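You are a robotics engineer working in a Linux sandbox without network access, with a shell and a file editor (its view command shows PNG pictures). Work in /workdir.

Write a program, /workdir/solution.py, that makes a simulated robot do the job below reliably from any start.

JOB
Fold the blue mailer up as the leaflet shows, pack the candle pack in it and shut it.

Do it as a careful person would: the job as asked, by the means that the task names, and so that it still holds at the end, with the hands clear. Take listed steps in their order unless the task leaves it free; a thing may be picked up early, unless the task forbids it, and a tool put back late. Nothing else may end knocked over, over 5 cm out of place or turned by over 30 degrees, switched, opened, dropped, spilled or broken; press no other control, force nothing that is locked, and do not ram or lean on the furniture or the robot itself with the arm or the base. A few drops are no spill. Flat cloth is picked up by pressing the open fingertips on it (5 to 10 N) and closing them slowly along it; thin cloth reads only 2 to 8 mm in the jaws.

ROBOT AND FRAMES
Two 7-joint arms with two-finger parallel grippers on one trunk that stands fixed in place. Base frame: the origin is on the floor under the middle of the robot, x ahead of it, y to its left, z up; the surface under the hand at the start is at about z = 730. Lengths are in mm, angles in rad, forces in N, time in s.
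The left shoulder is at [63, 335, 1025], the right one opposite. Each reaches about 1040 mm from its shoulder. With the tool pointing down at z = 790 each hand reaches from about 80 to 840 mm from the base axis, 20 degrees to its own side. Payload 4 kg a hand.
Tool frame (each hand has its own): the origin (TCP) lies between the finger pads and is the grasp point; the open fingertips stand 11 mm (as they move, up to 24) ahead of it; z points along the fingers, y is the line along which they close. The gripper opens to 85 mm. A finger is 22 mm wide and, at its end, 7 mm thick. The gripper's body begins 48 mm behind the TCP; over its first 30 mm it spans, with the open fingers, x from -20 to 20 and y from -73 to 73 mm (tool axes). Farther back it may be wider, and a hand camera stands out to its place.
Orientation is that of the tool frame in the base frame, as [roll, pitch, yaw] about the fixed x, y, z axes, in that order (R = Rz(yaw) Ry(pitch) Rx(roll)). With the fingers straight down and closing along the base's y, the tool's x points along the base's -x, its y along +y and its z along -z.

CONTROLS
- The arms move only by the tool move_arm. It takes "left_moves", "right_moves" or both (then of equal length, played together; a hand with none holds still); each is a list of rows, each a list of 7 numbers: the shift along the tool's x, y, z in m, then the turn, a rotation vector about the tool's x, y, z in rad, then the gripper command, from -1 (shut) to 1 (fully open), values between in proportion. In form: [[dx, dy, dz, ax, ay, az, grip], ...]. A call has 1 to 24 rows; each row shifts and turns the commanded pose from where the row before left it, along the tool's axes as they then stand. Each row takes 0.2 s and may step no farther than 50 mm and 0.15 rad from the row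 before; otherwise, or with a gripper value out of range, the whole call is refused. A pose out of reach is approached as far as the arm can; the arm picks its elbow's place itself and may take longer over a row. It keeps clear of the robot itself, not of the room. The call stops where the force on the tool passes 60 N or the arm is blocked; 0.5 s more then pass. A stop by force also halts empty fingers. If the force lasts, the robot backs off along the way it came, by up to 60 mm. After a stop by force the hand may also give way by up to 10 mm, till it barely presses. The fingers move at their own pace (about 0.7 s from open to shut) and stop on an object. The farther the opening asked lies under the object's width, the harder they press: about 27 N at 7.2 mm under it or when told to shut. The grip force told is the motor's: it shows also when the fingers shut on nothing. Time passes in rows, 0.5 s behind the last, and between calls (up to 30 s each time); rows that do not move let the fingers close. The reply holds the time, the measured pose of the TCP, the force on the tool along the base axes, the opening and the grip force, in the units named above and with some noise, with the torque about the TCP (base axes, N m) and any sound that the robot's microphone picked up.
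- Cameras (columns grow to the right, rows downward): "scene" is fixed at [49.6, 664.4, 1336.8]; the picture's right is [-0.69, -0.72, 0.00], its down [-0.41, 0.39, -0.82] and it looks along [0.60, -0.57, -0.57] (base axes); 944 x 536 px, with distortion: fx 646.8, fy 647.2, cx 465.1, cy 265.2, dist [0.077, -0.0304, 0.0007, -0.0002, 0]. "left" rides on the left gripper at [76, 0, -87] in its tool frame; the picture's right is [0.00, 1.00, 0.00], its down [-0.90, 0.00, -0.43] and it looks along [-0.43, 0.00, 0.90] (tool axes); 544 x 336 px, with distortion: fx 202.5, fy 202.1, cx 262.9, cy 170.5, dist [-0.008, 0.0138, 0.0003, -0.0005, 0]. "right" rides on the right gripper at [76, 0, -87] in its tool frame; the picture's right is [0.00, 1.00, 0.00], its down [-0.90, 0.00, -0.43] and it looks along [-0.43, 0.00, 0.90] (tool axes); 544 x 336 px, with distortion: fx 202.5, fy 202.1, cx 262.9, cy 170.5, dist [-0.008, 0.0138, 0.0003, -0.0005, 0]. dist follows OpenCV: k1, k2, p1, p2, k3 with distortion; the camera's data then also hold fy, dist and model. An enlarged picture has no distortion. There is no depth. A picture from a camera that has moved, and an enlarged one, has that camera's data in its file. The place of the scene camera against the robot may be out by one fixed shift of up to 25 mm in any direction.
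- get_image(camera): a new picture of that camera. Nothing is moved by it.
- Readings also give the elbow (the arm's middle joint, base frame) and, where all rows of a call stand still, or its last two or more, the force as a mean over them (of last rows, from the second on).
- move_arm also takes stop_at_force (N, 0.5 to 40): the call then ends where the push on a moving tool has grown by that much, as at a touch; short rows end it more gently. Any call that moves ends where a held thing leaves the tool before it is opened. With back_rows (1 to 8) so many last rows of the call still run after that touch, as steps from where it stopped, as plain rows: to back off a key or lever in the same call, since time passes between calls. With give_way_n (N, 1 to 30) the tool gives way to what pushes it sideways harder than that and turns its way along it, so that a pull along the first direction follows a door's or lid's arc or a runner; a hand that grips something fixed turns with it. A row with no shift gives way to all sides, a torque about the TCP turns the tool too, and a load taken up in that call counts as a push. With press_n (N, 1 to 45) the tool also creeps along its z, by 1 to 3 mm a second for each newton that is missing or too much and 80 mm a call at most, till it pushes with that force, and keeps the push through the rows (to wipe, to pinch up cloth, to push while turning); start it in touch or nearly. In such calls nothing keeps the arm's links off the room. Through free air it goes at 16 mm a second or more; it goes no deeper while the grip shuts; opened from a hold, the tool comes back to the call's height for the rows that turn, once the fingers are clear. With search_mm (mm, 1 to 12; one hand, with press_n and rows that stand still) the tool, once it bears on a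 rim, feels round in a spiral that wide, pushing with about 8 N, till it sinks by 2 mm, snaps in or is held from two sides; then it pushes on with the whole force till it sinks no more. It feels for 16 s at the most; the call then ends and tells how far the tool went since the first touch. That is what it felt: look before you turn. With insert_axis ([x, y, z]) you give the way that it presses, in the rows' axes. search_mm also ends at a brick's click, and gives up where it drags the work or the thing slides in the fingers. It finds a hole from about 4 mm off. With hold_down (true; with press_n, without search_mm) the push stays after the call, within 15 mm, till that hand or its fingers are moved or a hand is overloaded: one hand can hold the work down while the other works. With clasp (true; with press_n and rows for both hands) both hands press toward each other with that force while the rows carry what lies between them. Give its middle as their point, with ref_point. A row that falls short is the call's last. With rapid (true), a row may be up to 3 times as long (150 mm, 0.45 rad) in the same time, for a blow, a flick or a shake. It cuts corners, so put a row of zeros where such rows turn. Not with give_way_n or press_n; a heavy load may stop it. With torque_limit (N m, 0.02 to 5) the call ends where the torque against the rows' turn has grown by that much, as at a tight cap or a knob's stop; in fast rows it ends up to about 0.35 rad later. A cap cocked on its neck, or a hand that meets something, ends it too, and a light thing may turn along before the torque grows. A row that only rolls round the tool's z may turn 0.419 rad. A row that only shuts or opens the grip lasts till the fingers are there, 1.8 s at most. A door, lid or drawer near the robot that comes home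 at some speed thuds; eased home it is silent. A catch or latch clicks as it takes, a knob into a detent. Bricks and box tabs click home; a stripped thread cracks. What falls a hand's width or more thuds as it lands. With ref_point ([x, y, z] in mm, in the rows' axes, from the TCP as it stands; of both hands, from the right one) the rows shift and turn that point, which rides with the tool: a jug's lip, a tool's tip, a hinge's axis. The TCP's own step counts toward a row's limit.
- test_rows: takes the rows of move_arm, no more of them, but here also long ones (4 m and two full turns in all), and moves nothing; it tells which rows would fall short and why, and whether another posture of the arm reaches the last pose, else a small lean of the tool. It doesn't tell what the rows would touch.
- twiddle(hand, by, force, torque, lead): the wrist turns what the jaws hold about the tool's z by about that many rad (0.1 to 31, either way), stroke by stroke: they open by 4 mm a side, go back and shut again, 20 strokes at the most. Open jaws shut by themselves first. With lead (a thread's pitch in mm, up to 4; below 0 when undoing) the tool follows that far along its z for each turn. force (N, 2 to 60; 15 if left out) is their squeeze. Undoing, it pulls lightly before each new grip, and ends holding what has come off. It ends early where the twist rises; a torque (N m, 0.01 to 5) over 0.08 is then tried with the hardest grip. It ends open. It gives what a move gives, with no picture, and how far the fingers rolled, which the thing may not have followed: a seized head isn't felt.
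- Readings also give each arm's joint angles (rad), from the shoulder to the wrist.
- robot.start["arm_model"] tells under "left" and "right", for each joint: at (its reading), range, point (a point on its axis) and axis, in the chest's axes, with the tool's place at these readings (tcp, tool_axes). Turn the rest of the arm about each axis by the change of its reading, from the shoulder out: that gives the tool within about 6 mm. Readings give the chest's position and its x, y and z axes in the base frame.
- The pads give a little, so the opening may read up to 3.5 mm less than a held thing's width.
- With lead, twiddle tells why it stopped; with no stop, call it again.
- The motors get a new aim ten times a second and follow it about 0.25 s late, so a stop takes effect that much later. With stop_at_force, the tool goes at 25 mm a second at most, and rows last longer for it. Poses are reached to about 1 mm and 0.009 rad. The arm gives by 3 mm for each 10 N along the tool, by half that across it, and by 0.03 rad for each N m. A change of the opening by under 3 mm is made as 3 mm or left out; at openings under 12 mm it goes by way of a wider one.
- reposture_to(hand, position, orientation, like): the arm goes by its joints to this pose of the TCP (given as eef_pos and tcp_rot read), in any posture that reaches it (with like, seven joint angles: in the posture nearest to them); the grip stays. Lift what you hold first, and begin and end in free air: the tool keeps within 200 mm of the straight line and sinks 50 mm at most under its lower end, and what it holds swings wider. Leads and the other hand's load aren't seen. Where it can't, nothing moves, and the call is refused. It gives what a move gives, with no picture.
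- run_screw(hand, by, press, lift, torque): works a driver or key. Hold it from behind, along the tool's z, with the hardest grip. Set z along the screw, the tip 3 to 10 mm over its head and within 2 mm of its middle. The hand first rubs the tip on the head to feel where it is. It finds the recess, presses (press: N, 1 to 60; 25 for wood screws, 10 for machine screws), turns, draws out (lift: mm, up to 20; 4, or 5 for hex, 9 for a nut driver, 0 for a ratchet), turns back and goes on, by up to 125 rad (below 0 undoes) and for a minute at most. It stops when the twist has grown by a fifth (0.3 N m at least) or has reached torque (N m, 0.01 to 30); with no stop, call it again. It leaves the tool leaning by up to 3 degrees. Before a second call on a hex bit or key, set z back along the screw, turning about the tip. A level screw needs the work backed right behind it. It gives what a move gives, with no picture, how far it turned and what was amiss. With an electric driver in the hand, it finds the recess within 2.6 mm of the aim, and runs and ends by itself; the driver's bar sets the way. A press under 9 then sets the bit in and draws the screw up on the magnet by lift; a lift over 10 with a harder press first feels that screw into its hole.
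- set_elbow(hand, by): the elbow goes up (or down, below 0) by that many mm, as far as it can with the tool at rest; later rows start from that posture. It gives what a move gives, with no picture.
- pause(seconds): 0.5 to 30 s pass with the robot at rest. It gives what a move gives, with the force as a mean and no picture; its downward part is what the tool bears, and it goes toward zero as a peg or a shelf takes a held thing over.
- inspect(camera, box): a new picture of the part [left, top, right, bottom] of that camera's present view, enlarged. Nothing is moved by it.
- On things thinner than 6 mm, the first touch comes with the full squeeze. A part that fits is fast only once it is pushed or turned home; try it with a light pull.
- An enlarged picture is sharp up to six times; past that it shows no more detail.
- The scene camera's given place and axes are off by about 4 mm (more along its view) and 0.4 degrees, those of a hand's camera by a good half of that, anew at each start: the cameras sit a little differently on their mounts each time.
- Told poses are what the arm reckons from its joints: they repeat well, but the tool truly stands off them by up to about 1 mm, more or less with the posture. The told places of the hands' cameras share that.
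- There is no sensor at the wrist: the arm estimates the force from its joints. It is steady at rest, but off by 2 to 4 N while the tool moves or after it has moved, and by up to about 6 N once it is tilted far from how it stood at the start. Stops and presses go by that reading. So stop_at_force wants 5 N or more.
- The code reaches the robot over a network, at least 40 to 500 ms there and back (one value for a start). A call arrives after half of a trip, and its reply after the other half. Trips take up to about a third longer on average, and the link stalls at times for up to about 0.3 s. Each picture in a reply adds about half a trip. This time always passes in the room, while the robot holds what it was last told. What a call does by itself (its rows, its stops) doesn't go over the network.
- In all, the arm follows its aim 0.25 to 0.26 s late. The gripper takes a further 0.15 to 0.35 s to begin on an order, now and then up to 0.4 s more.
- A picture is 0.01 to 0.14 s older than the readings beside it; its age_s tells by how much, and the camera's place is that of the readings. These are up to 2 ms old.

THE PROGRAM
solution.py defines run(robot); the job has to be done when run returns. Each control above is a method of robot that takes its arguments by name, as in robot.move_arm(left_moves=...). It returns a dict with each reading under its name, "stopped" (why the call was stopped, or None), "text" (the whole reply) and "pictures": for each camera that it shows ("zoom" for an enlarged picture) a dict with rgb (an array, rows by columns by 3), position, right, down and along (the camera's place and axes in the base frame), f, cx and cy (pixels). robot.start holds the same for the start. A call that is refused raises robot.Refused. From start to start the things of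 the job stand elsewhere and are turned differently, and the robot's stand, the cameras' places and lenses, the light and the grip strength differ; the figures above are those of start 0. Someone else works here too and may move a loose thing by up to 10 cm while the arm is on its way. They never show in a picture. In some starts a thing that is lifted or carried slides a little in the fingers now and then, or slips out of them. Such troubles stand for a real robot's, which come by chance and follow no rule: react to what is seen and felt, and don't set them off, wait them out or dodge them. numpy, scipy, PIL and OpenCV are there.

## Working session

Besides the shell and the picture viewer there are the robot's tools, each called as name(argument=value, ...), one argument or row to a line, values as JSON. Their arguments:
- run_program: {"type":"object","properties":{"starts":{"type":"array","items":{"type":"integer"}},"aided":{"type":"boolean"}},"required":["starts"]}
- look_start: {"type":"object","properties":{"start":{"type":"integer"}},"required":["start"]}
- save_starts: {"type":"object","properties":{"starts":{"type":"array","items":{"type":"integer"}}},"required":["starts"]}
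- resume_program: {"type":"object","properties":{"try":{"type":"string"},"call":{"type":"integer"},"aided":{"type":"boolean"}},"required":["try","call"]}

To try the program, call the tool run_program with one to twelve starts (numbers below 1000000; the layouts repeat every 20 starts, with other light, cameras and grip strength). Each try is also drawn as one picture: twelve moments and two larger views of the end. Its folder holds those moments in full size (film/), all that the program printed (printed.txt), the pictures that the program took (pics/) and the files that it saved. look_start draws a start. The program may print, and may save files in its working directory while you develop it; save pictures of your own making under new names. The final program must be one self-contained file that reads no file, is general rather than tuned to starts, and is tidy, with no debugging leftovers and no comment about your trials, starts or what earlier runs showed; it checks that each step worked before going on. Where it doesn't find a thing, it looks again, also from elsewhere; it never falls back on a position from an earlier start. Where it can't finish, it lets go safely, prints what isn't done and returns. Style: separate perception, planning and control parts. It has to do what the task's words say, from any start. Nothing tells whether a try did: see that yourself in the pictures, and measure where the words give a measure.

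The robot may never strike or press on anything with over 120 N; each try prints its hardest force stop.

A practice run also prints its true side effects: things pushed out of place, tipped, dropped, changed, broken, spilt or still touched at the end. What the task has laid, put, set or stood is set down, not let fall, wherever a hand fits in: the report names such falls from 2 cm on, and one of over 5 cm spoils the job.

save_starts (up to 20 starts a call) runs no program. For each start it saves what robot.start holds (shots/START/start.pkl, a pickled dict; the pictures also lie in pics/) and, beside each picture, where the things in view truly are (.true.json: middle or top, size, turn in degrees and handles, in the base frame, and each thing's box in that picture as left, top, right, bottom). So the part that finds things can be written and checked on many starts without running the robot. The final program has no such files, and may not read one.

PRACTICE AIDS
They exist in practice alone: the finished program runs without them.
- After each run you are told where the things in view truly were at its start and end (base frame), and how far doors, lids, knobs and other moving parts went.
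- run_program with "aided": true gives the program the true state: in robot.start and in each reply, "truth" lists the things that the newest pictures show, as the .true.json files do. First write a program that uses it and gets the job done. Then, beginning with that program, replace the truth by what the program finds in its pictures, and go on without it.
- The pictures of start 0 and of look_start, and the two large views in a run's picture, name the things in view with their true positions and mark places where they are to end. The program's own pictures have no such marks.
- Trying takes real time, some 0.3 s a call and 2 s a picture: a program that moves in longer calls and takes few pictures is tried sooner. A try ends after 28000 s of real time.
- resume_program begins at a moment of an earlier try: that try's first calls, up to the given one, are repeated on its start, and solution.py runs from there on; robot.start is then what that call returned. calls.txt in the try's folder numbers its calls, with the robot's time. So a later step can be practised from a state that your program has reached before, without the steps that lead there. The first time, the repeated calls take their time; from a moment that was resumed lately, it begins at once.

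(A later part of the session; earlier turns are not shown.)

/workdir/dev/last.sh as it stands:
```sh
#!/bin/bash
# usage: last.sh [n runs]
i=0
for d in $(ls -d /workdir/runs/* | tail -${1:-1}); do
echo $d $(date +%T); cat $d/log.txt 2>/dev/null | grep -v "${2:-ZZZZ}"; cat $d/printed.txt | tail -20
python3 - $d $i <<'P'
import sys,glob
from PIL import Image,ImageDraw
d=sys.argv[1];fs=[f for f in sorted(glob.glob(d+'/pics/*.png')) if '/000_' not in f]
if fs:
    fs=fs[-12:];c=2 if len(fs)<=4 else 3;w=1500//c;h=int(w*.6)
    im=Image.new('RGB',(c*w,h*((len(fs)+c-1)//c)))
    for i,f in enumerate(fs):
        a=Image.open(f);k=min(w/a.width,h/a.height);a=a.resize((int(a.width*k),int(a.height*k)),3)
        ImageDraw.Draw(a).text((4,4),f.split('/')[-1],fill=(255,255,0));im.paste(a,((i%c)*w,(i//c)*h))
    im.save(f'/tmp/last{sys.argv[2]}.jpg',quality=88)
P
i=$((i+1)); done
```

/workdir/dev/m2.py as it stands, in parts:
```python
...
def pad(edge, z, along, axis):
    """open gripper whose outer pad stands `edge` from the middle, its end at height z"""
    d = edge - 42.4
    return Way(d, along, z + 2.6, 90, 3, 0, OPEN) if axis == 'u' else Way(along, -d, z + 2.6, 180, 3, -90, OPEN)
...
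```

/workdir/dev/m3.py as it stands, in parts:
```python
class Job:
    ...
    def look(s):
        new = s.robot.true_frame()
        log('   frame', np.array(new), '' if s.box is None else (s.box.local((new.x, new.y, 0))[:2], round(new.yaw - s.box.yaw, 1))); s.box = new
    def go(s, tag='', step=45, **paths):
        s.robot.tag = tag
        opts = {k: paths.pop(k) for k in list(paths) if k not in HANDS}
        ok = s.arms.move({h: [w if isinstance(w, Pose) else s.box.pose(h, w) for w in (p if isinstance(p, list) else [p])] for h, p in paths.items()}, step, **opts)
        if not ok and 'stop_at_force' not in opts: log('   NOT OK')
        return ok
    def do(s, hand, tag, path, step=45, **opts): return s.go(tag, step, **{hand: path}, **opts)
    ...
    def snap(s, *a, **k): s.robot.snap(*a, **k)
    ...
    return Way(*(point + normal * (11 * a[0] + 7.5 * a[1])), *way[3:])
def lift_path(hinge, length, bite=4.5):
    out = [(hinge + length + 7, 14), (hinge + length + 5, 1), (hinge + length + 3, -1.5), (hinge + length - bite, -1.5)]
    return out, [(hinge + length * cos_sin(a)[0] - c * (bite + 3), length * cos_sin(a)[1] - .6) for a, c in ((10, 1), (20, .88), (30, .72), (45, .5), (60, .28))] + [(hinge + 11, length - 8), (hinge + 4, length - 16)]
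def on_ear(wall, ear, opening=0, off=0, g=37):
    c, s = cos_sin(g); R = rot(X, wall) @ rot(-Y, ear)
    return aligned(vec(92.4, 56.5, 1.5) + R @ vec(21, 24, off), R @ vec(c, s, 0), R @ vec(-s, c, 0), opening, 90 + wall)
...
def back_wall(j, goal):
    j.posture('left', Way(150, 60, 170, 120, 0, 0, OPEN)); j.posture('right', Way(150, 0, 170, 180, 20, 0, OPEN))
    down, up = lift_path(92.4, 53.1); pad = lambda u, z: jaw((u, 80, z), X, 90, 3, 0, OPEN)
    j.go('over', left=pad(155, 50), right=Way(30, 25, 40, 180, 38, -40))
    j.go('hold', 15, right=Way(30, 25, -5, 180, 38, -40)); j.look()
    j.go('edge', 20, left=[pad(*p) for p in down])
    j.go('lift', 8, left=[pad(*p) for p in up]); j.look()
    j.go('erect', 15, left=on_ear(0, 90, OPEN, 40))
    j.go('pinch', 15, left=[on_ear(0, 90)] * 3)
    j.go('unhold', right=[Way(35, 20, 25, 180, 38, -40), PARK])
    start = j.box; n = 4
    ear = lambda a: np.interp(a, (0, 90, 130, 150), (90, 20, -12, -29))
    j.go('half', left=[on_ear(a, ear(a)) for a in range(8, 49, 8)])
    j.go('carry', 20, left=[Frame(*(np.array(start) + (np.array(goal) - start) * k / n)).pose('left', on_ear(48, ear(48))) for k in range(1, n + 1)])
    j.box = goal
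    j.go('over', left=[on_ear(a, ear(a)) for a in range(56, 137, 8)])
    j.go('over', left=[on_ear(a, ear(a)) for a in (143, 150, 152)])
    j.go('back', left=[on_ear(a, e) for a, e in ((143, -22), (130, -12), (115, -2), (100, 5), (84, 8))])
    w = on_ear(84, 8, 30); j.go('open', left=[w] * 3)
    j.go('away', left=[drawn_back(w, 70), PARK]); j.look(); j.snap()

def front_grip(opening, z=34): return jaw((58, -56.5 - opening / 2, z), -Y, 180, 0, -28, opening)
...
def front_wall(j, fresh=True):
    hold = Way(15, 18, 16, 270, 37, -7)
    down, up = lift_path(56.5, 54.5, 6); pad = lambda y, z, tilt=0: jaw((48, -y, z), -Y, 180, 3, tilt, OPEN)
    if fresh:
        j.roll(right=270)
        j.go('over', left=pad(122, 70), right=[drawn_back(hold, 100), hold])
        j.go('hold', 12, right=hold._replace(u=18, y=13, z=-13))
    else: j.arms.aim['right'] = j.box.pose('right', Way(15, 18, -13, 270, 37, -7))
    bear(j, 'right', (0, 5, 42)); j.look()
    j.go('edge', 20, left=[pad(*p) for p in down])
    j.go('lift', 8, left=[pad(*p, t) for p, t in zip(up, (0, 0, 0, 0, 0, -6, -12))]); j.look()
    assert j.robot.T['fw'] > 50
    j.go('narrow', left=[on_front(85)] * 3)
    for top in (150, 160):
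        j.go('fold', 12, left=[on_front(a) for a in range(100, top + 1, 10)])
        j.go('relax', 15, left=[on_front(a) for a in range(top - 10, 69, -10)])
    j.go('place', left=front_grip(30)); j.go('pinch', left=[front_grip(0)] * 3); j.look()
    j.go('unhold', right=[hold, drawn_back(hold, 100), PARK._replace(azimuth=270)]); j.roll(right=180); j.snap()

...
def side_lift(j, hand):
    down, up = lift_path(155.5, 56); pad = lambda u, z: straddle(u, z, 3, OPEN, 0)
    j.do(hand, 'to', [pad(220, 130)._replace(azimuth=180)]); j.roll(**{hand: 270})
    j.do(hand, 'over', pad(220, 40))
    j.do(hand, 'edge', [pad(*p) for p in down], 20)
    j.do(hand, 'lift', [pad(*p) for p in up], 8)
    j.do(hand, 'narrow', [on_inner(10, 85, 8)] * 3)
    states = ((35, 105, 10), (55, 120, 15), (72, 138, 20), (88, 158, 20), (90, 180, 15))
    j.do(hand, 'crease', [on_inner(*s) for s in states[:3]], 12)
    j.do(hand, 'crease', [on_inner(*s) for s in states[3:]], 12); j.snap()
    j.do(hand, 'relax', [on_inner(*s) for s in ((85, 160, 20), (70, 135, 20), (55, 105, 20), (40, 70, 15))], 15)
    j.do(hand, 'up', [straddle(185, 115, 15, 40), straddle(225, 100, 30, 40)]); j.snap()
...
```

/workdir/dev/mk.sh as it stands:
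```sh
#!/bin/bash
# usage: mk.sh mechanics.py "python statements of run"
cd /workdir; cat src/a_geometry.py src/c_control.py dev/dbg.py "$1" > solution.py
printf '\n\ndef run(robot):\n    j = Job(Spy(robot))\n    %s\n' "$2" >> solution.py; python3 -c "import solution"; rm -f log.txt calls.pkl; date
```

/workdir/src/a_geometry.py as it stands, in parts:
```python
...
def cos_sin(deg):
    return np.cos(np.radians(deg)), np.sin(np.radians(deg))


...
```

resume_program(
  try="runs/018_start4",
  call=19,
  aided=true,
)

```text
start 4: the program crashed; ended at 58 s after 4 calls; force stops 0; side effects: cb box is still touched; picture: runs/022_start4/film.png
truly, at the start (base frame, mm): blue mailer middle [478.0, 100.0, 731.0], turned -66.0 degrees; candle pack middle [644.0, -190.0, 748.0], turned -6.0 degrees; blue mailer inside top [482.0, 102.0, 733.0], turned -66.0 degrees; cooker leg middle [510.0, -315.0, 798.0], turned -90.0 degrees; cooker leg middle [555.0, -315.0, 798.0], turned -90.0 degrees; cooker leg middle [600.0, -315.0, 798.0], turned -90.0 degrees; cooker leg middle [645.0, -315.0, 798.0], turned -90.0 degrees; blue mailer right inner wall middle [554.0, -68.0, 731.0], turned to 0.0 degrees (shut 90.0, open 0.0); blue mailer right wall top middle [541.0, -41.0, 731.0], turned to 0.0 degrees (shut 90.0, open 0.0); blue mailer right front ear middle [451.0, -41.0, 731.0], turned to -0.0 degrees (shut 90.0, open 0.0); blue mailer right outer wall middle [529.0, -13.0, 731.0], turned to -0.0 degrees (shut 90.0, open 0.0); blue mailer left back ear middle [506.0, 241.0, 731.0], turned to 0.0 degrees (shut 90.0, open 0.0); wick knob middle [427.0, -355.0, 739.0], turned 90.0 degrees; blue mailer left outer wall middle [428.0, 213.0,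 731.0], turned to -0.0 degrees (shut 90.0, open 0.0); blue mailer back wall middle [555.0, 134.0, 731.0], turned to -0.0 degrees (shut 90.0, open 0.0); blue mailer left wall top middle [416.0, 241.0, 731.0], turned to 0.0 degrees (shut 90.0, open 0.0)
truly, at the end (base frame, mm): blue mailer middle [490.0, 94.0, 731.0], turned -89.0 degrees; blue mailer inside top [494.0, 94.0, 733.0], turned -89.0 degrees; blue mailer back wall middle [554.0, 95.0, 758.0], turned to 73.7 degrees (shut 90.0, open 0.0); blue mailer front wall middle [407.0, 93.0, 740.0], turned to 18.4 degrees (shut 90.0, open 0.0); blue mailer left outer wall middle [488.0, 218.0, 732.0], turned to 0.2 degrees (shut 90.0, open 0.0); blue mailer right outer wall middle [491.0, -29.0, 732.0], turned to 0.2 degrees (shut 90.0, open 0.0); blue mailer right back ear middle [557.0, -22.0, 756.0], turned to -5.0 degrees (shut 90.0, open 0.0); blue mailer left front ear middle [407.0, 211.0, 740.0], turned to 1.2 degrees (shut 90.0, open 0.0); blue mailer left back ear middle [550.0, 212.0, 757.0], turned to 5.9 degrees (shut 90.0, open 0.0); blue mailer lid middle [576.0, 95.0, 837.0], turned to 0.6 degrees (shut 90.0, open 0.0); blue mailer left wall top middle [488.0, 249.0, 732.0], turned to 0.0 degrees (shut 90.0, open 0.0); blue mailer right wall top middle [491.0, -60.0, 732.0], turned to 0.0 degrees (shut 90.0, open 0.0); blue mailer right front ear middle [410.0, -24.0, 740.0], turned to 0.4 degrees (shut 90.0, open 0.0); blue mailer left lid wing middle [576.0, 200.0, 838.0], turned to 0.0 degrees (shut 90.0, open 0.0); blue mailer left inner wall middle [488.0, 279.0, 732.0], turned to 0.0 degrees (shut 90.0, open 0.0); blue mailer right inner wall middle [492.0, -90.0, 732.0], turned to 0.0 degrees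 (shut 90.0, open 0.0)
truly, parts that move: blue mailer right inner wall turns from 90 (shut) to 0 (open) degrees: 0 at the start, 0 to 0 on the way, 0 at the end; blue mailer right wall top turns from 90 (shut) to 0 (open) degrees: 0 at the start, 0 to 0 on the way, 0 at the end; blue mailer right front ear turns from 90 (shut) to 0 (open) degrees: -0 at the start, -0 to 0.4 on the way, 0.4 at the end; blue mailer right outer wall turns from 90 (shut) to 0 (open) degrees: -0 at the start, -0 to 0.2 on the way, 0.2 at the end; blue mailer left back ear turns from 90 (shut) to 0 (open) degrees: 0 at the start, 0 to 5.9 on the way, 5.9 at the end; blue mailer left outer wall turns from 90 (shut) to 0 (open) degrees: -0 at the start, -0 to 0.2 on the way, 0.2 at the end; blue mailer back wall turns from 90 (shut) to 0 (open) degrees: -0 at the start, -0 to 74 on the way, 73.7 at the end; blue mailer left wall top turns from 90 (shut) to 0 (open) degrees: 0 at the start, 0 to 0 on the way, 0 at the end
Traceback (most recent call last):
  File "solution.py", line 374, in run
    front_wall(j,0); ears(j,'right'); hand_over(j,'right'); ears(j,'left',(160,155)); j.go('press', 8, right=front_grip(0, 25)); side_lift(j,'left'); side_roll(j,'left')
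    ~~~~~~~~~~^^^^^
  File "solution.py", line 311, in front_wall
    assert j.robot.T['fw'] > 50
           ^^^^^^^^^^^^^^^^^^^^
AssertionError
```

```bash
cd /workdir && dev/last.sh 1 inspect | cut -c1-250
```

```text
/workdir/runs/022_start4 06:41:09
   frame [489.4  94.1 -89.1] 
[1] bear t=51.7 R(15,17,4) F(6,-0,38) q[-10,76,-64,101,82,24,94] 
[2] bear t=52.6 R(15,17,5) F(0,3,40) q[-10,76,-64,101,84,23,92] 
   frame [489.4  94.1 -89.1] (array([0., 0.]), np.float64(0.0))
[3] edge t=54.5 L(48,-68,1) F(0,-11,6) w85.0 q[-7,57,-55,115,70,48,-2] 
[4] lift t=58.0 L(48,-18,43) F(1,-1,1) w84.9 q[-21,58,-64,111,65,45,14] -> bm=(0,1,1|0,0) fw=18
   frame [489.7  94.1 -89.4] (array([-0. ,  0.3]), np.float64(-0.3))
Traceback (most recent call last):
  File "solution.py", line 374, in run
    front_wall(j,0); ears(j,'right'); hand_over(j,'right'); ears(j,'left',(160,155)); j.go('press', 8, right=front_grip(0, 25)); side_lift(j,'left'); side_roll(j,'left')
    ~~~~~~~~~~^^^^^
  File "solution.py", line 311, in front_wall
    assert j.robot.T['fw'] > 50
           ^^^^^^^^^^^^^^^^^^^^
AssertionError
```

View /tmp/last0.jpg

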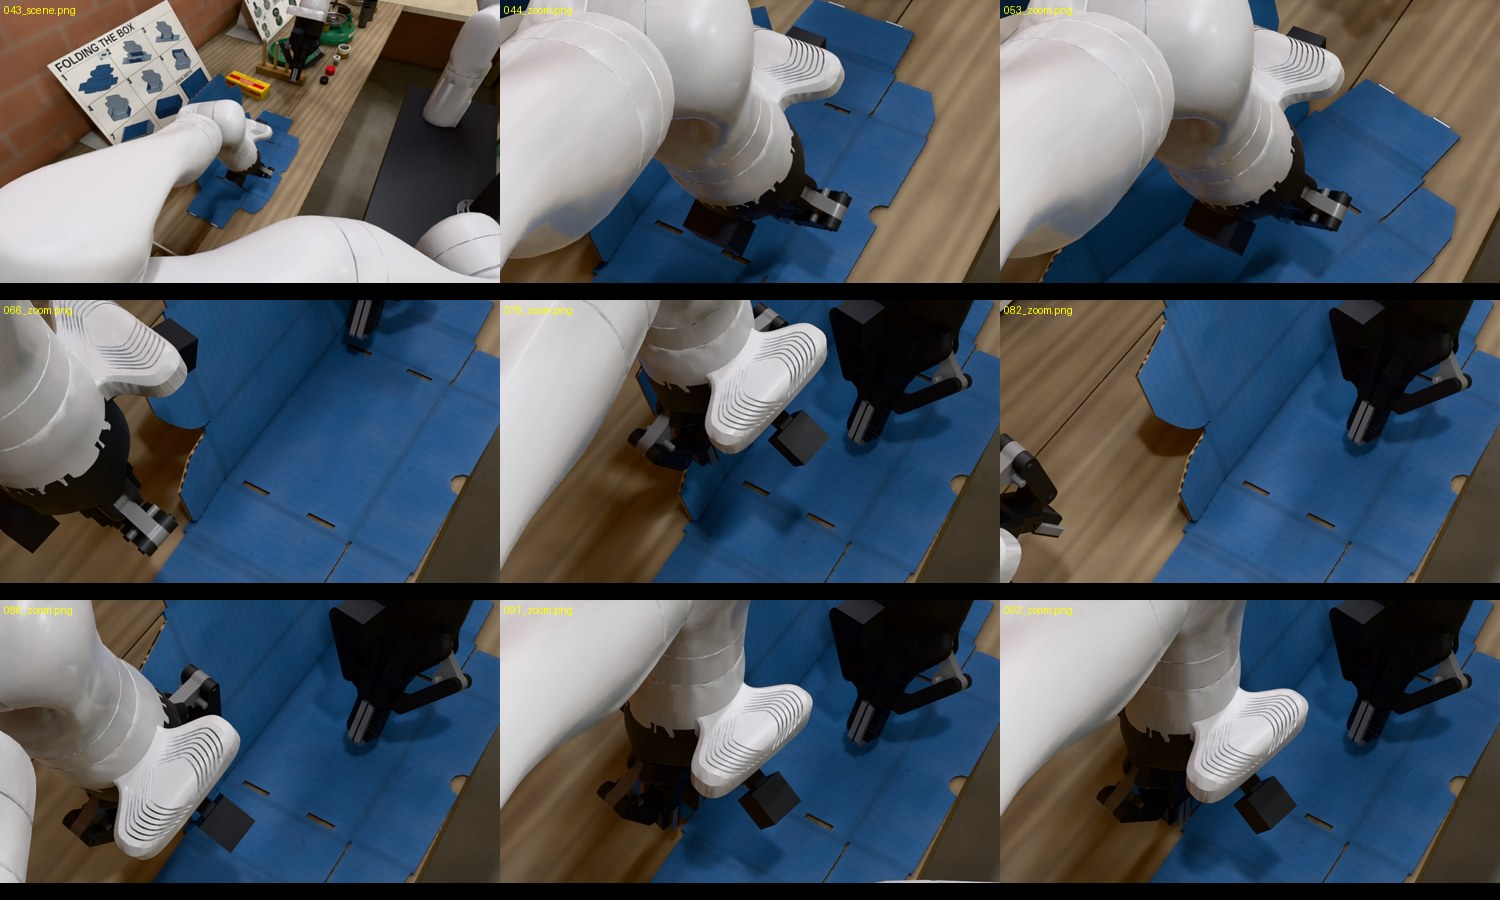

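```bash
cd /workdir && sed -i 's/^i=0$/i=0; rm -f \/tmp\/last*.jpg/' dev/last.sh
python3 - <<'E'
s=open('dev/m3.py').read()
i=s.index('def lift_path'); k=s.index('def on_ear(')
s=s[:i]+'''def arc(hinge, length, steps): return [(hinge + length * cos_sin(a)[0] - bite, max(length * cos_sin(a)[1] - under, 0)) for a, bite, under in steps]
def first_lift(hinge, length, bite, top=35):
    edge = hinge + length
    return [(edge + 7, 14), (edge + 5, 1), (edge + 3, -1.5), (edge - bite, -1.5)], arc(hinge, length, [(a, bite + 2.5, .6) for a in np.linspace(0, top, 5)[1:]]) + arc(hinge, length, [(top - 5, 0, 0)]) + [(edge + 4, length * cos_sin(top - 12)[1]), (edge + 4, 1)]
def second_lift(hinge, length):
    return arc(hinge, length, ((12, 3.5, 10), (25, 3.5, 11), (40, 3.5, 11), (55, 2, 11), (70, 0, 13))) + [(hinge + 4, length - 16)]
'''+s[k:]
s=s.replace("down, up = lift_path(92.4, 53.1)","down, up = first_lift(92.4, 53.1, 4)").replace("j.go('lift', 8, left=[pad(*p) for p in up]); j.look()","j.go('lift', 8, left=[pad(*p) for p in up]); j.go('lift2', 8, left=[pad(*p) for p in second_lift(92.4, 53.1)]); j.look()")
s=s.replace("down, up = lift_path(56.5, 54.5, 6)","down, up = first_lift(56.5, 54.5, 6)")
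s=s.replace("j.go('lift', 8, left=[pad(*p, t) for p, t in zip(up, (0, 0, 0, 0, 0, -6, -12))]); j.look()","j.go('lift', 8, left=[pad(*p) for p in up]); j.go('lift2', 8, left=[pad(*p, t) for p, t in zip(second_lift(56.5, 54.5), (0, 0, 0, 0, -6, -12))]); j.look()")
s=s.replace("down, up = lift_path(155.5, 56)","down, up = first_lift(155.5, 56, 5, 45)").replace("    j.do(hand, 'lift', [pad(*p) for p in up], 8)\n","    j.do(hand, 'lift', [pad(*p) for p in up], 8); j.do(hand, 'lift2', [pad(*p) for p in second_lift(155.5, 56)], 8)\n    assert j.robot.T[hand[0] + 'iw'] > 15\n")
s=s.replace("    j.snap()\ndef hand_over","    j.snap(); assert j.robot.all[f'blue mailer {hand} front ear']['now'] > 50\ndef hand_over")
open('dev/m3.py','w').write(s)
E
dev/mk.sh dev/m3.py "front_wall(j,0); ears(j,'right'); hand_over(j,'right'); ears(j,'left',(160,155)); j.go('press', 8, right=front_grip(0, 25)); side_lift(j,'left'); side_roll(j,'left')"
```

```text
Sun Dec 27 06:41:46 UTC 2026
```

resume_program(
  try="runs/018_start4",
  call=19,
  aided=true,
)

```text
start 4: the program ran to its end; ended at 158 s after 56 calls; force stops 0; side effects: cb box front is still touched; cb box left inner is still touched; picture: runs/023_start4/film.png
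truly, at the start (base frame, mm): blue mailer middle [478.0, 100.0, 731.0], turned -66.0 degrees; candle pack middle [644.0, -190.0, 748.0], turned -6.0 degrees; blue mailer inside top [482.0, 102.0, 733.0], turned -66.0 degrees; cooker leg middle [510.0, -315.0, 798.0], turned -90.0 degrees; cooker leg middle [555.0, -315.0, 798.0], turned -90.0 degrees; cooker leg middle [600.0, -315.0, 798.0], turned -90.0 degrees; cooker leg middle [645.0, -315.0, 798.0], turned -90.0 degrees; blue mailer right inner wall middle [554.0, -68.0, 731.0], turned to 0.0 degrees (shut 90.0, open 0.0); blue mailer right wall top middle [541.0, -41.0, 731.0], turned to 0.0 degrees (shut 90.0, open 0.0); blue mailer right front ear middle [451.0, -41.0, 731.0], turned to -0.0 degrees (shut 90.0, open 0.0); blue mailer right outer wall middle [529.0, -13.0, 731.0], turned to -0.0 degrees (shut 90.0, open 0.0); blue mailer left back ear middle [506.0, 241.0, 731.0], turned to 0.0 degrees (shut 90.0, open 0.0); wick knob middle [427.0, -355.0, 739.0], turned 90.0 degrees; blue mailer left outer wall middle [428.0, 213.0, 731.0], turned to -0.0 degrees (shut 90.0, open 0.0); blue mailer back wall middle [555.0, 134.0, 731.0], turned to -0.0 degrees (shut 90.0, open 0.0); blue mailer left wall top middle [416.0, 241.0, 731.0], turned to 0.0 degrees (shut 90.0, open 0.0)
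truly, at the end (base frame, mm): blue mailer middle [489.0, 95.0, 731.0], turned -89.0 degrees; candle pack middle [644.0, -190.0, 748.0], turned -6.0 degrees; blue mailer inside top [493.0, 95.0, 733.0], turned -89.0 degrees; blue mailer left inner wall middle [488.0, 200.0, 788.0], turned to 105.2 degrees (shut 90.0, open 0.0); blue mailer left outer wall middle [488.0, 207.0, 754.0], turned to 53.7 degrees (shut 90.0, open 0.0); blue mailer left front ear middle [456.0, 188.0, 758.0], turned to 86.5 degrees (shut 90.0, open 0.0); blue mailer left wall top middle [487.0, 225.0, 779.0], turned to 8.7 degrees (shut 90.0, open 0.0); blue mailer right front ear middle [457.0, -5.0, 758.0], turned to 74.2 degrees (shut 90.0, open 0.0); blue mailer left back ear middle [532.0, 185.0, 765.0], turned to 95.9 degrees (shut 90.0, open 0.0); blue mailer front wall middle [432.0, 94.0, 759.0], turned to 89.4 degrees (shut 90.0, open 0.0); blue mailer right outer wall middle [490.0, -29.0, 732.0], turned to 0.1 degrees (shut 90.0, open 0.0); blue mailer right back ear middle [535.0, -5.0, 765.0], turned to 72.1 degrees (shut 90.0, open 0.0); blue mailer left lid wing middle [588.0, 200.0, 834.0], turned to 0.0 degrees (shut 90.0, open 0.0); blue mailer right wall top middle [490.0, -60.0, 732.0], turned to -0.0 degrees (shut 90.0, open 0.0); blue mailer back wall middle [556.0, 95.0, 757.0], turned to 66.6 degrees (shut 90.0, open 0.0); blue mailer right inner wall middle [490.0, -90.0, 732.0], turned to -0.0 degrees (shut 90.0, open 0.0)
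truly, parts that move: blue mailer right inner wall turns from 90 (shut) to 0 (open) degrees: 0 at the start, 0 to 0 on the way, -0 at the end; blue mailer right wall top turns from 90 (shut) to 0 (open) degrees: 0 at the start, 0 to 0 on the way, -0 at the end; blue mailer right front ear turns from 90 (shut) to 0 (open) degrees: -0 at the start, -18.1 to 145.7 on the way, 74.2 at the end; blue mailer right outer wall turns from 90 (shut) to 0 (open) degrees: -0 at the start, -0 to 0.2 on the way, 0.1 at the end; blue mailer left back ear turns from 90 (shut) to 0 (open) degrees: 0 at the start, 0 to 152.1 on the way, 95.9 at the end; blue mailer left outer wall turns from 90 (shut) to 0 (open) degrees: -0 at the start, -0 to 71.8 on the way, 53.7 at the end; blue mailer back wall turns from 90 (shut) to 0 (open) degrees: -0 at the start, -0 to 74 on the way, 66.6 at the end; blue mailer left wall top turns from 90 (shut) to 0 (open) degrees: 0 at the start, -0.7 to 11.6 on the way, 8.7 at the end
```

```bash
cd /workdir && dev/last.sh 1 inspect | cut -c1-250
```

```text
/workdir/runs/023_start4 06:48:41
   frame [489.4  94.1 -89.1] 
[1] bear t=51.7 R(15,17,4) F(6,-0,38) q[-10,76,-64,101,82,24,94] 
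[2] bear t=52.6 R(15,17,5) F(0,3,40) q[-10,76,-64,101,84,23,92] 
   frame [489.4  94.1 -89.1] (array([0., 0.]), np.float64(0.0))
[3] edge t=54.5 L(48,-68,1) F(1,-10,5) w85.0 q[-7,57,-55,115,70,48,-1] 
[4] lift t=58.2 L(48,-73,3) F(1,-1,3) w84.9 q[-6,56,-55,116,71,47,-4] -> bm=(0,1,1|0,0) fw=11
[5] lift2 t=61.4 L(48,-20,43) F(-2,-5,3) w85.0 q[-21,58,-64,112,65,45,14] -> fw=83
   frame [489.7  94.1 -89.4] (array([-0. ,  0.3]), np.float64(-0.3))
[6] narrow t=62.9 L(52,-49,48) F(2,-6,-0) w30.3 q[-36,63,-71,117,60,39,25] 
[7] fold t=64.8 L(52,-8,33) F(3,-8,11) w31.2 q[-34,68,-71,109,60,43,30] -> fw=140 lfe=-8 rfe=-8
[8] relax t=67.1 L(53,-57,45) F(1,2,-0) w30.0 q[-36,62,-70,119,62,37,23] -> fw=75 lfe=-1 rfe=-1
[9] fold t=69.5 L(52,-5,30) F(4,-10,18) w32.1 q[-34,68,-70,108,59,43,31] -> fw=144 lfe=-18 rfe=-18
[10] relax t=72.0 L(52,-57,45) F(0,2,0) w30.0 q[-36,63,-71,119,63,37,22] -> fw=77 lfe=-9 rfe=-9
[11] place t=73.1 L(58,-57,40) F(-1,-1,-0) w30.0 q[-39,65,-71,120,63,36,25] 
[12] pinch t=75.2 L(58,-57,39) F(1,-1,-0) w3.3 q[-39,65,-71,120,63,36,25] -> fw=89
   frame [489.7  94.2 -89.4] (array([-0., -0.]), np.float64(0.0))
[13] unhold t=77.5 R(201,-41,150) F(1,0,-1) q[-34,60,-87,109,53,55,113] -> bm=(-1,0,2|0,0) bw=72 fw=90
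[14] roll t=79.4 R(201,-41,150) F(1,1,-1) q[-27,39,-59,109,15,39,57] -> bw=71
[15] get_image t= 
[17] back ear to t=82.2 R(117,93,14) F(1,-0,0) q[-10,77,-53,62,14,62,70] -> fw=90
[18] fold t=85.3 R(66,35,30) F(2,0,-1) q[40,43,2,110,14,-0,38] -> bm=(-1,1,2|0,0) bw=72 rbe=142
[19] relax t=87.9 R(159,17,99) F(0,-0,-1) q[-18,45,-49,113,24,15,53] -> bm=(-1,0,2|0,0) bw=70 rbe=72
[20] front ear to t=89.6 R(116,-91,23) F(2,1,-0) q[29,37,-12,123,28,3,25] 
[21] fold t=92.7 R(70,-25,23) F(2,2,-0) q[7,56,-40,90,22,41,42] -> bm=(-1,0,1|0,0) bw=69 fw=89 rfe=146
[22] relax t=95.3 R(144,-30,100) F(1,0,-2) q[-5,40,-44,106,22,34,44] -> bm=(-1,0,2|0,0) rfe=74
[24] take t=98.9 R(59,-57,39) F(1,2,-1) w2.7 q[2,50,-41,109,22,16,42] -> bm=(0,-1,2|-1,0) bw=68 fw=90
[25] give t=102.0 L(201,-40,150) F(-1,-1,-2) q[-61,63,-90,109,45,64,50] -> bm=(-1,-2,2|0,0) lid=0
   frame [487.8  94.6 -89.3] (array([-0.4, -1.8]), np.float64(0.1))
[26] back ear to t=104.3 L(116,93,13) F(2,-1,1) q[-34,88,-78,66,42,78,66] -> bm=(1,0,2|0,0)
[27] fold t=108.1 L(60,42,29) F(1,-2,0) q[-24,57,-59,124,112,36,-24] -> bm=(1,1,2|-1,0) bw=67 fw=89 lbe=152
[28] relax t=111.2 L(159,18,99) F(1,1,-1) q[-57,65,-79,114,56,41,46] -> bm=(1,0,2|0,0) bw=66 lbe=78
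[29] front ear to t=113.2 L(115,-89,23) F(1,-2,-2) q[-29,46,-52,136,98,22,-15] -> bm=(1,1,2|0,0)
[30] fold t=116.3 L(63,-29,23) F(3,-0,0) q[-26,63,-64,105,49,50,34] -> bm=(1,0,2|0,0) lfe=155
[31] relax t=118.9 L(144,-28,100) F(-0,0,-2) q[-46,53,-74,114,48,48,40] -> bw=67 lfe=79
[33] press t=120.3 R(59,-56,39) F(4,0,16) w2.7 q[2,50,-41,109,22,15,42] -> bm=(1,0,1|0,0) fw=90
[34] to t=121.6 L(178,0,133) F(-1,-3,-0) w85.0 q[-35,48,-69,103,48,63,39] 
[35] roll t=123.7 L(178,-0,132) F(3,-1,-0) w85.0 q[-37,72,-97,103,70,90,111] -> fw=89
[36] over t=125.0 L(178,-1,43) F(-0,-1,0) w85.0 q[-37,80,-89,108,80,84,108] -> bm=(0,0,1|0,0)
[37] edge t=126.7 L(168,0,1) F(8,-1,2) w85.0 q[-34,83,-86,109,85,81,106] 
[38] lift t=130.8 L(173,-1,4) F(1,-1,3) w85.0 q[-36,83,-86,109,84,81,107] -> bm=(1,0,1|0,0) liw=11
[39] lift2 t=134.0 L(118,-0,43) F(5,-2,2) w85.0 q[-28,80,-89,106,80,83,102] -> liw=71 low=4 lwt=12
[40] narrow t=135.5 L(140,-0,61) F(1,1,-2) w40.8 q[-37,78,-94,116,84,79,100] -> bw=66 fw=90 liw=59 low=16 lwt=8
[41] crease t=138.0 L(65,0,98) F(0,-1,0) w40.5 q[-36,79,-99,114,81,73,97] -> bm=(1,1,1|0,0) liw=34 low=11 lwt=-1
[42] crease t=139.8 L(33,0,71) F(1,-1,-0) w40.5 q[-27,78,-94,113,85,74,91] -> bm=(1,1,2|0,0)
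[44] relax t=142.8 L(139,-0,87) F(-1,-0,1) w40.5 q[-43,79,-99,115,80,77,104] -> bm=(0,1,2|0,0)
[45] up t=144.3 L(209,0,112) F(1,-1,1) w40.5 q[-61,90,-108,112,72,77,125] 
[47] behind t=146.0 L(166,-0,60) F(1,-0,-2) w40.5 q[-63,103,-103,114,77,70,129] -> bm=(0,1,1|0,0) liw=35 low=14 lwt=2
[48] push t=148.4 L(87,-0,65) F(5,-0,4) w43.2 q[-55,104,-102,117,83,63,117] -> bw=69 fw=89 lbe=127 lfe=87 liw=105 low=61 lwt=11
[49] sweep t=150.3 L(81,-1,58) F(4,-1,5) w43.5 q[-41,89,-99,118,87,71,100] -> bw=68 lbe=118 liw=103 low=63 lwt=10
[51] sweep t=152.7 L(77,1,31) F(-2,-1,6) w45.9 q[-20,78,-87,111,88,83,89] -> bw=71 fw=90 lbe=134 lfe=88 low=72 lwt=9
[52] close t=154.0 L(82,0,32) F(-3,1,8) w37.5 q[-21,78,-87,111,87,83,89] -> bw=68 lbe=116 lfe=87 liw=104 low=64
[53] close t=155.4 L(87,-0,32) F(-2,0,8) w36.9 q[-22,78,-88,112,88,84,89] -> bw=67 fw=89 lbe=104 liw=105 low=58
[55] close t=157.2 L(91,0,32) F(-4,-1,7) w36.9 q[-23,78,-88,112,88,84,90] -> lbe=96 lfe=86 low=54
```

```bash
cd /workdir && cat src/a_geometry.py src/c_control.py dev/dbg.py dev/mk.sh dev/last.sh
```

```text
"""Folds the blue mailer, packs the candle pack in it and shuts the lid.

Mailer frame: origin under the middle of the base, X to the right, Y toward the lid, Z up; mm and degrees.
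A hand's waypoints use u, the distance along X toward that hand's own side, so one path serves both hands.
"""
from collections import namedtuple

import cv2
import numpy as np
from scipy.spatial.transform import Rotation

# ================================================================ geometry

TABLE = 730.0
X, Y, Z = np.eye(3)
HANDS = ('left', 'right')
SIGN = {'left': -1, 'right': 1}
OTHER = {'left': 'right', 'right': 'left'}
OPEN = 85.0


def vec(*a):
    return np.array(a, float)


def cos_sin(deg):
    return np.cos(np.radians(deg)), np.sin(np.radians(deg))


def rot(axis, deg):
    return Rotation.from_rotvec(np.radians(deg) * np.asarray(axis, float)).as_matrix()


def wrap(deg):
    return (deg + 180) % 360 - 180


def tool_axes(turn):
    """Axes of a tool given as (azimuth of its camera side, lean of its wrist along x, along y)."""
    lean = Rotation.from_rotvec(np.radians([-turn[2], turn[1], 0])).as_matrix()
    return lean @ rot(Z, turn[0] - 180) @ np.diag([-1.0, 1, -1])


def tool_turn(axes, near):
    """Inverse of tool_axes, with the azimuth closest to near."""
    normal = np.cross(-Z, axes[:, 2])
    size = np.linalg.norm(normal)
    lean = normal / max(size, 1e-9) * np.arctan2(size, -axes[2, 2])
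    x = Rotation.from_rotvec(-lean).apply(axes[:, 0])
    azimuth = np.degrees(np.arctan2(x[1], x[0]))
    return vec(near + wrap(azimuth - near), np.degrees(lean[1]), -np.degrees(lean[0]))


def tip_ahead(opening):
    """How far the fingertips stand ahead of the TCP."""
    return np.sqrt(57.5 ** 2 - (opening / 2 - 5.7) ** 2) - 33


Pose = namedtuple('Pose', 'tip turn opening')
Way = namedtuple('Way', 'u y z azimuth lean toward opening', defaults=(0, 0, 0))


class Frame(namedtuple('Frame', 'x y yaw')):
    """A place on the table."""

    def world(self, points):
        return np.asarray(points, float) @ rot(Z, self.yaw).T + vec(self.x, self.y, TABLE)

    def local(self, points):
        return (np.asarray(points, float) - vec(self.x, self.y, TABLE)) @ rot(Z, self.yaw)

    def pose(self, hand, way):
        azimuth, toward = way.azimuth, way.toward
        if hand == 'left':
            azimuth, toward = 180 - azimuth, 180 - toward
        c, s = cos_sin(toward + self.yaw)
        return Pose(self.world((SIGN[hand] * way.u, way.y, way.z)),
                    vec(azimuth + self.yaw, way.lean * c, way.lean * s), way.opening)


# ================================================================ control

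class Failed(Exception):
    """A step could not be brought to its end."""


class Arms:
    """Turns fingertip waypoints into rows for move_arm and keeps track of the commanded poses."""

    def __init__(self, robot):
        self.robot = robot
        self.reading = robot.start
        self.aim = {}
        for hand in HANDS:
            q7 = np.degrees(self.reading[hand + '_joint angles'][6])
            opening = self.reading[hand + '_opening']
            self.adopt(hand, SIGN[hand] * (q7 + 28), 0.0 if opening < 2 else min(opening, OPEN))

    def adopt(self, hand, azimuth, opening):
        """Takes the measured pose as the commanded one."""
        axes = Rotation.from_euler('xyz', self.reading[hand + '_tcp_rot']).as_matrix()
        tip = np.array(self.reading[hand + '_eef_pos']) + axes[:, 2] * tip_ahead(opening)
        self.aim[hand] = Pose(tip, tool_turn(axes, azimuth), opening)

    def tip(self, hand):
        axes = Rotation.from_euler('xyz', self.reading[hand + '_tcp_rot']).as_matrix()
        return np.array(self.reading[hand + '_eef_pos']) + axes[:, 2] * tip_ahead(self.aim[hand].opening)

    def force(self, hand):
        return np.array(self.reading[hand + '_ft_force'])

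    def opening(self, hand):
        return self.reading[hand + '_opening']

    @staticmethod
    def between(a, b, part):
        return Pose(*(p + (q - p) * part for p, q in zip(a, b)))

    @staticmethod
    def row(a, b):
        axes_a, axes_b = tool_axes(a.turn), tool_axes(b.turn)
        shift = b.tip - axes_b[:, 2] * tip_ahead(b.opening) - a.tip + axes_a[:, 2] * tip_ahead(a.opening)
        turn = Rotation.from_matrix(axes_a.T @ axes_b).as_rotvec()
        return [*map(float, axes_a.T @ shift / 1000), *map(float, turn), float(b.opening / OPEN * 2 - 1)]

    def row_count(self, a, b, step, roll):
        sixths = np.array([self.row(self.between(a, b, k / 6), self.between(a, b, (k + 1) / 6)) for k in range(6)])
        shift = 6000 * np.linalg.norm(sixths[:, :3], axis=1).max()
        turn = 6 * np.linalg.norm(sixths[:, 3:6], axis=1).max()
        return int(np.ceil(max(shift / step, turn / (0.4 if roll else 0.14), abs(b.opening - a.opening) / 30, 1) - 1e-6))

    def move(self, paths, step=45, roll=False, **options):
        """Plays the hands' lists of poses together, waypoint by waypoint; False if the arms were stopped."""
        tracks = {hand: [self.aim[hand]] for hand in paths}
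        for k in range(max(map(len, paths.values()))):
            goals = {hand: path[min(k, len(path) - 1)] for hand, path in paths.items()}
            count = max(self.row_count(tracks[hand][-1], goals[hand], step, roll) for hand in paths)
            for hand, track in tracks.items():
                track += [self.between(track[-1], goals[hand], (i + 1) / count) for i in range(count)]
        for first in range(0, len(track) - 1, 24):
            rows = {}
            for hand, track in tracks.items():
                part = track[first:first + 25]
                rows[hand + '_moves'] = [self.row(a, b) for a, b in zip(part, part[1:])]
            self.reading = self.robot.move_arm(**rows, **options)
            for hand, track in tracks.items():
                self.aim[hand] = track[first:first + 25][-1]
            if self.reading['stopped'] or 'out of reach' in self.reading['text']:
                for hand in paths:
                    self.adopt(hand, self.aim[hand].turn[0], self.aim[hand].opening)
                return False
        return True

    def roll(self, azimuths):
        """Turns the hands about their own axes."""
        paths = {}
        for hand, azimuth in azimuths.items():
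            aim = self.aim[hand]
            paths[hand] = [aim._replace(turn=vec(azimuth, *aim.turn[1:]))]
        return self.move(paths, roll=True)

    def wait(self, seconds):
        self.reading = self.robot.pause(seconds=seconds)


# ================================================================ development only
np.set_printoptions(precision=1, suppress=True, linewidth=160)
import pickle
_LOG = open('log.txt', 'w'); _PK = open('calls.pkl', 'wb')
def log(*a):
    _LOG.write(' '.join(str(x) for x in a) + '\n'); _LOG.flush()
class Spy:
    """wraps the robot: counts calls, logs poses and truth"""
    def __init__(s, robot):
        s._r = robot; s.start = robot.start; s.Refused = robot.Refused; s.n = 0; s.T = {}; s.all = {}; s.job = None; s.tag = ''
        s.sc = robot.start['pictures'].get('scene'); s.last = robot.start; s.note(robot.start)
    def note(s, r):
        out = []
        for t in r.get('truth', []):
            s.all[t['name']] = t
            if ('mailer' in t['name'] or 'candle' in t['name']) and 'inside' not in t['name']:
                k = ''.join(w[0] if t['name'] != 'blue mailer lid' else w for w in t['name'].replace('blue mailer ', '').split())
                if 'now' in t:
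                    v = round(t['now'])
                    if s.T.get(k, 0) != v: out.append(f'{k}={v}')
                else:
                    f = s.job.box if s.job and s.job.box else Frame(0, 0, 0)
                    w = (*t['centre'], t['yaw'], t['tilt']); v = w
                    if s.T.get(k) != v: out.append(f"{k}=({','.join(str(round(x)) for x in f.local(t['centre']))}|{wrap(t['yaw'] - f.yaw):.0f},{t['tilt']:.0f})")
                s.T[k] = v
        return '-> ' + ' '.join(sorted(out)) if out else ''
    def __getattr__(s, name):
        fn = getattr(s._r, name)
        def call(**kw):
            try: r = fn(**kw)
            except s.Refused as e: log('REFUSED', name, e); raise
            s.n += 1
            if name == 'test_rows': return r
            pickle.dump((name, kw, {k: v for k, v in r.items() if k != 'pictures'}), _PK); _PK.flush()
            s.last = r; ms = []; f = s.job.box if s.job and s.job.box else Frame(0, 0, 0); g = lambda v: ','.join('%.0f' % x for x in v)
            for h in HANDS:
                if h + '_moves' in kw or kw.get('hand') == h or name == 'pause':
                    R = Rotation.from_euler('xyz', r[h + '_tcp_rot']).as_matrix(); w = min(max(r[h + '_opening'], 0), 85)
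                    m = vec(SIGN[h], 1, 1)
                    ms.append(f"{h[0].upper()}({g(m * f.local(np.array(r[h + '_eef_pos']) + R[:, 2] * tip_ahead(w)))}) F({g(m * (np.array(r[h + '_ft_force']) @ rot(Z, f.yaw)))})" + (f' w{w:.1f}' if w > .4 else '') + ' q[' + g(np.degrees(r[h + '_joint angles'])) + ']')
            extra = [l[:230] for l in r['text'].split('\n') if not l.startswith(('time', 'left_', 'right_', 'chest', 'left joints', 'right joints'))] if name not in ('get_image', 'inspect') else []
            log(f'[{s.n}] {s.tag or (name if name != "move_arm" else "")} t={r.get("time", "")}', *ms, *extra, s.note(r)); s.tag = ''
            return r
        return call
    def snap(s, at=(0, 0, 40), size=190):
        if s.sc is None: s.sc = s.get_image(camera='scene')['pictures']['scene']
        c = s.sc; d = s.job.box.world(at) - np.array(c['position']); z = d @ c['along']
        u = c['f'] * (d @ c['right']) / z + c['cx']; v = c['f'] * (d @ c['down']) / z + c['cy']; k = c['f'] * size / z
        s.inspect(camera='scene', box=[int(max(0, u - k)), int(max(0, v - k * .6)), int(min(944, u + k)), int(min(536, v + k * .6))])
    def true_frame(s):
        M = {'back wall': (0, 56.5), 'front wall': (0, -56.5), 'left outer wall': (-95.6, 0), 'right outer wall': (95.6, 0)}
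        T = {t['name']: t for t in s.last['truth']}; flat = lambda n: abs(s.all.get('blue mailer ' + n, {}).get('now', 99)) < 2
        for n, k in (('left', -1), ('right', 1)):
            if flat(n + ' outer wall'): M.update({n + ' wall top': (k * 151, 0), n + ' inner wall': (k * 157.6, 0)})
            if flat('front wall'): M[n + ' front ear'] = (k * 92.4, -84.8)
            if flat('back wall'): M.update({n + ' back ear': (k * 92.4, 84.8), n + ' lid wing': (k * 84.6, 164.8), 'lid': (0, 111.6), 'tuck flap': (0, 221.2)})
        b = T.get('blue mailer') or s.all['blue mailer']; A = [(0, 0)]; B = [b['centre'][:2]]
        for n, p in M.items():
            if 'blue mailer ' + n in T: A.append(p); B.append(T['blue mailer ' + n]['pivot'][:2])
        A = np.array(A, float); B = np.array(B, float); a = A - A.mean(0); c = B - B.mean(0)
        th = np.degrees(np.arctan2((a[:, 0] * c[:, 1] - a[:, 1] * c[:, 0]).sum(), (a * c).sum())) if len(A) > 2 else b['yaw']
        return Frame(*(B.mean(0) - rot(Z, th)[:2, :2] @ A.mean(0)), th)
#!/bin/bash
# usage: mk.sh mechanics.py "python statements of run"
cd /workdir; cat src/a_geometry.py src/c_control.py dev/dbg.py "$1" > solution.py
printf '\n\ndef run(robot):\n    j = Job(Spy(robot))\n    %s\n' "$2" >> solution.py; python3 -c "import solution"; rm -f log.txt calls.pkl; date
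#!/bin/bash
# usage: last.sh [n runs]
i=0; rm -f /tmp/last*.jpg
for d in $(ls -d /workdir/runs/* | tail -${1:-1}); do
echo $d $(date +%T); cat $d/log.txt 2>/dev/null | grep -v "${2:-ZZZZ}"; cat $d/printed.txt | tail -20
python3 - $d $i <<'P'
import sys,glob
from PIL import Image,ImageDraw
d=sys.argv[1];fs=[f for f in sorted(glob.glob(d+'/pics/*.png')) if '/000_' not in f]
if fs:
    fs=fs[-12:];c=2 if len(fs)<=4 else 3;w=1500//c;h=int(w*.6)
    im=Image.new('RGB',(c*w,h*((len(fs)+c-1)//c)))
    for i,f in enumerate(fs):
        a=Image.open(f);k=min(w/a.width,h/a.height);a=a.resize((int(a.width*k),int(a.height*k)),3)
        ImageDraw.Draw(a).text((4,4),f.split('/')[-1],fill=(255,255,0));im.paste(a,((i%c)*w,(i//c)*h))
    im.save(f'/tmp/last{sys.argv[2]}.jpg',quality=88)
P
i=$((i+1)); done
```

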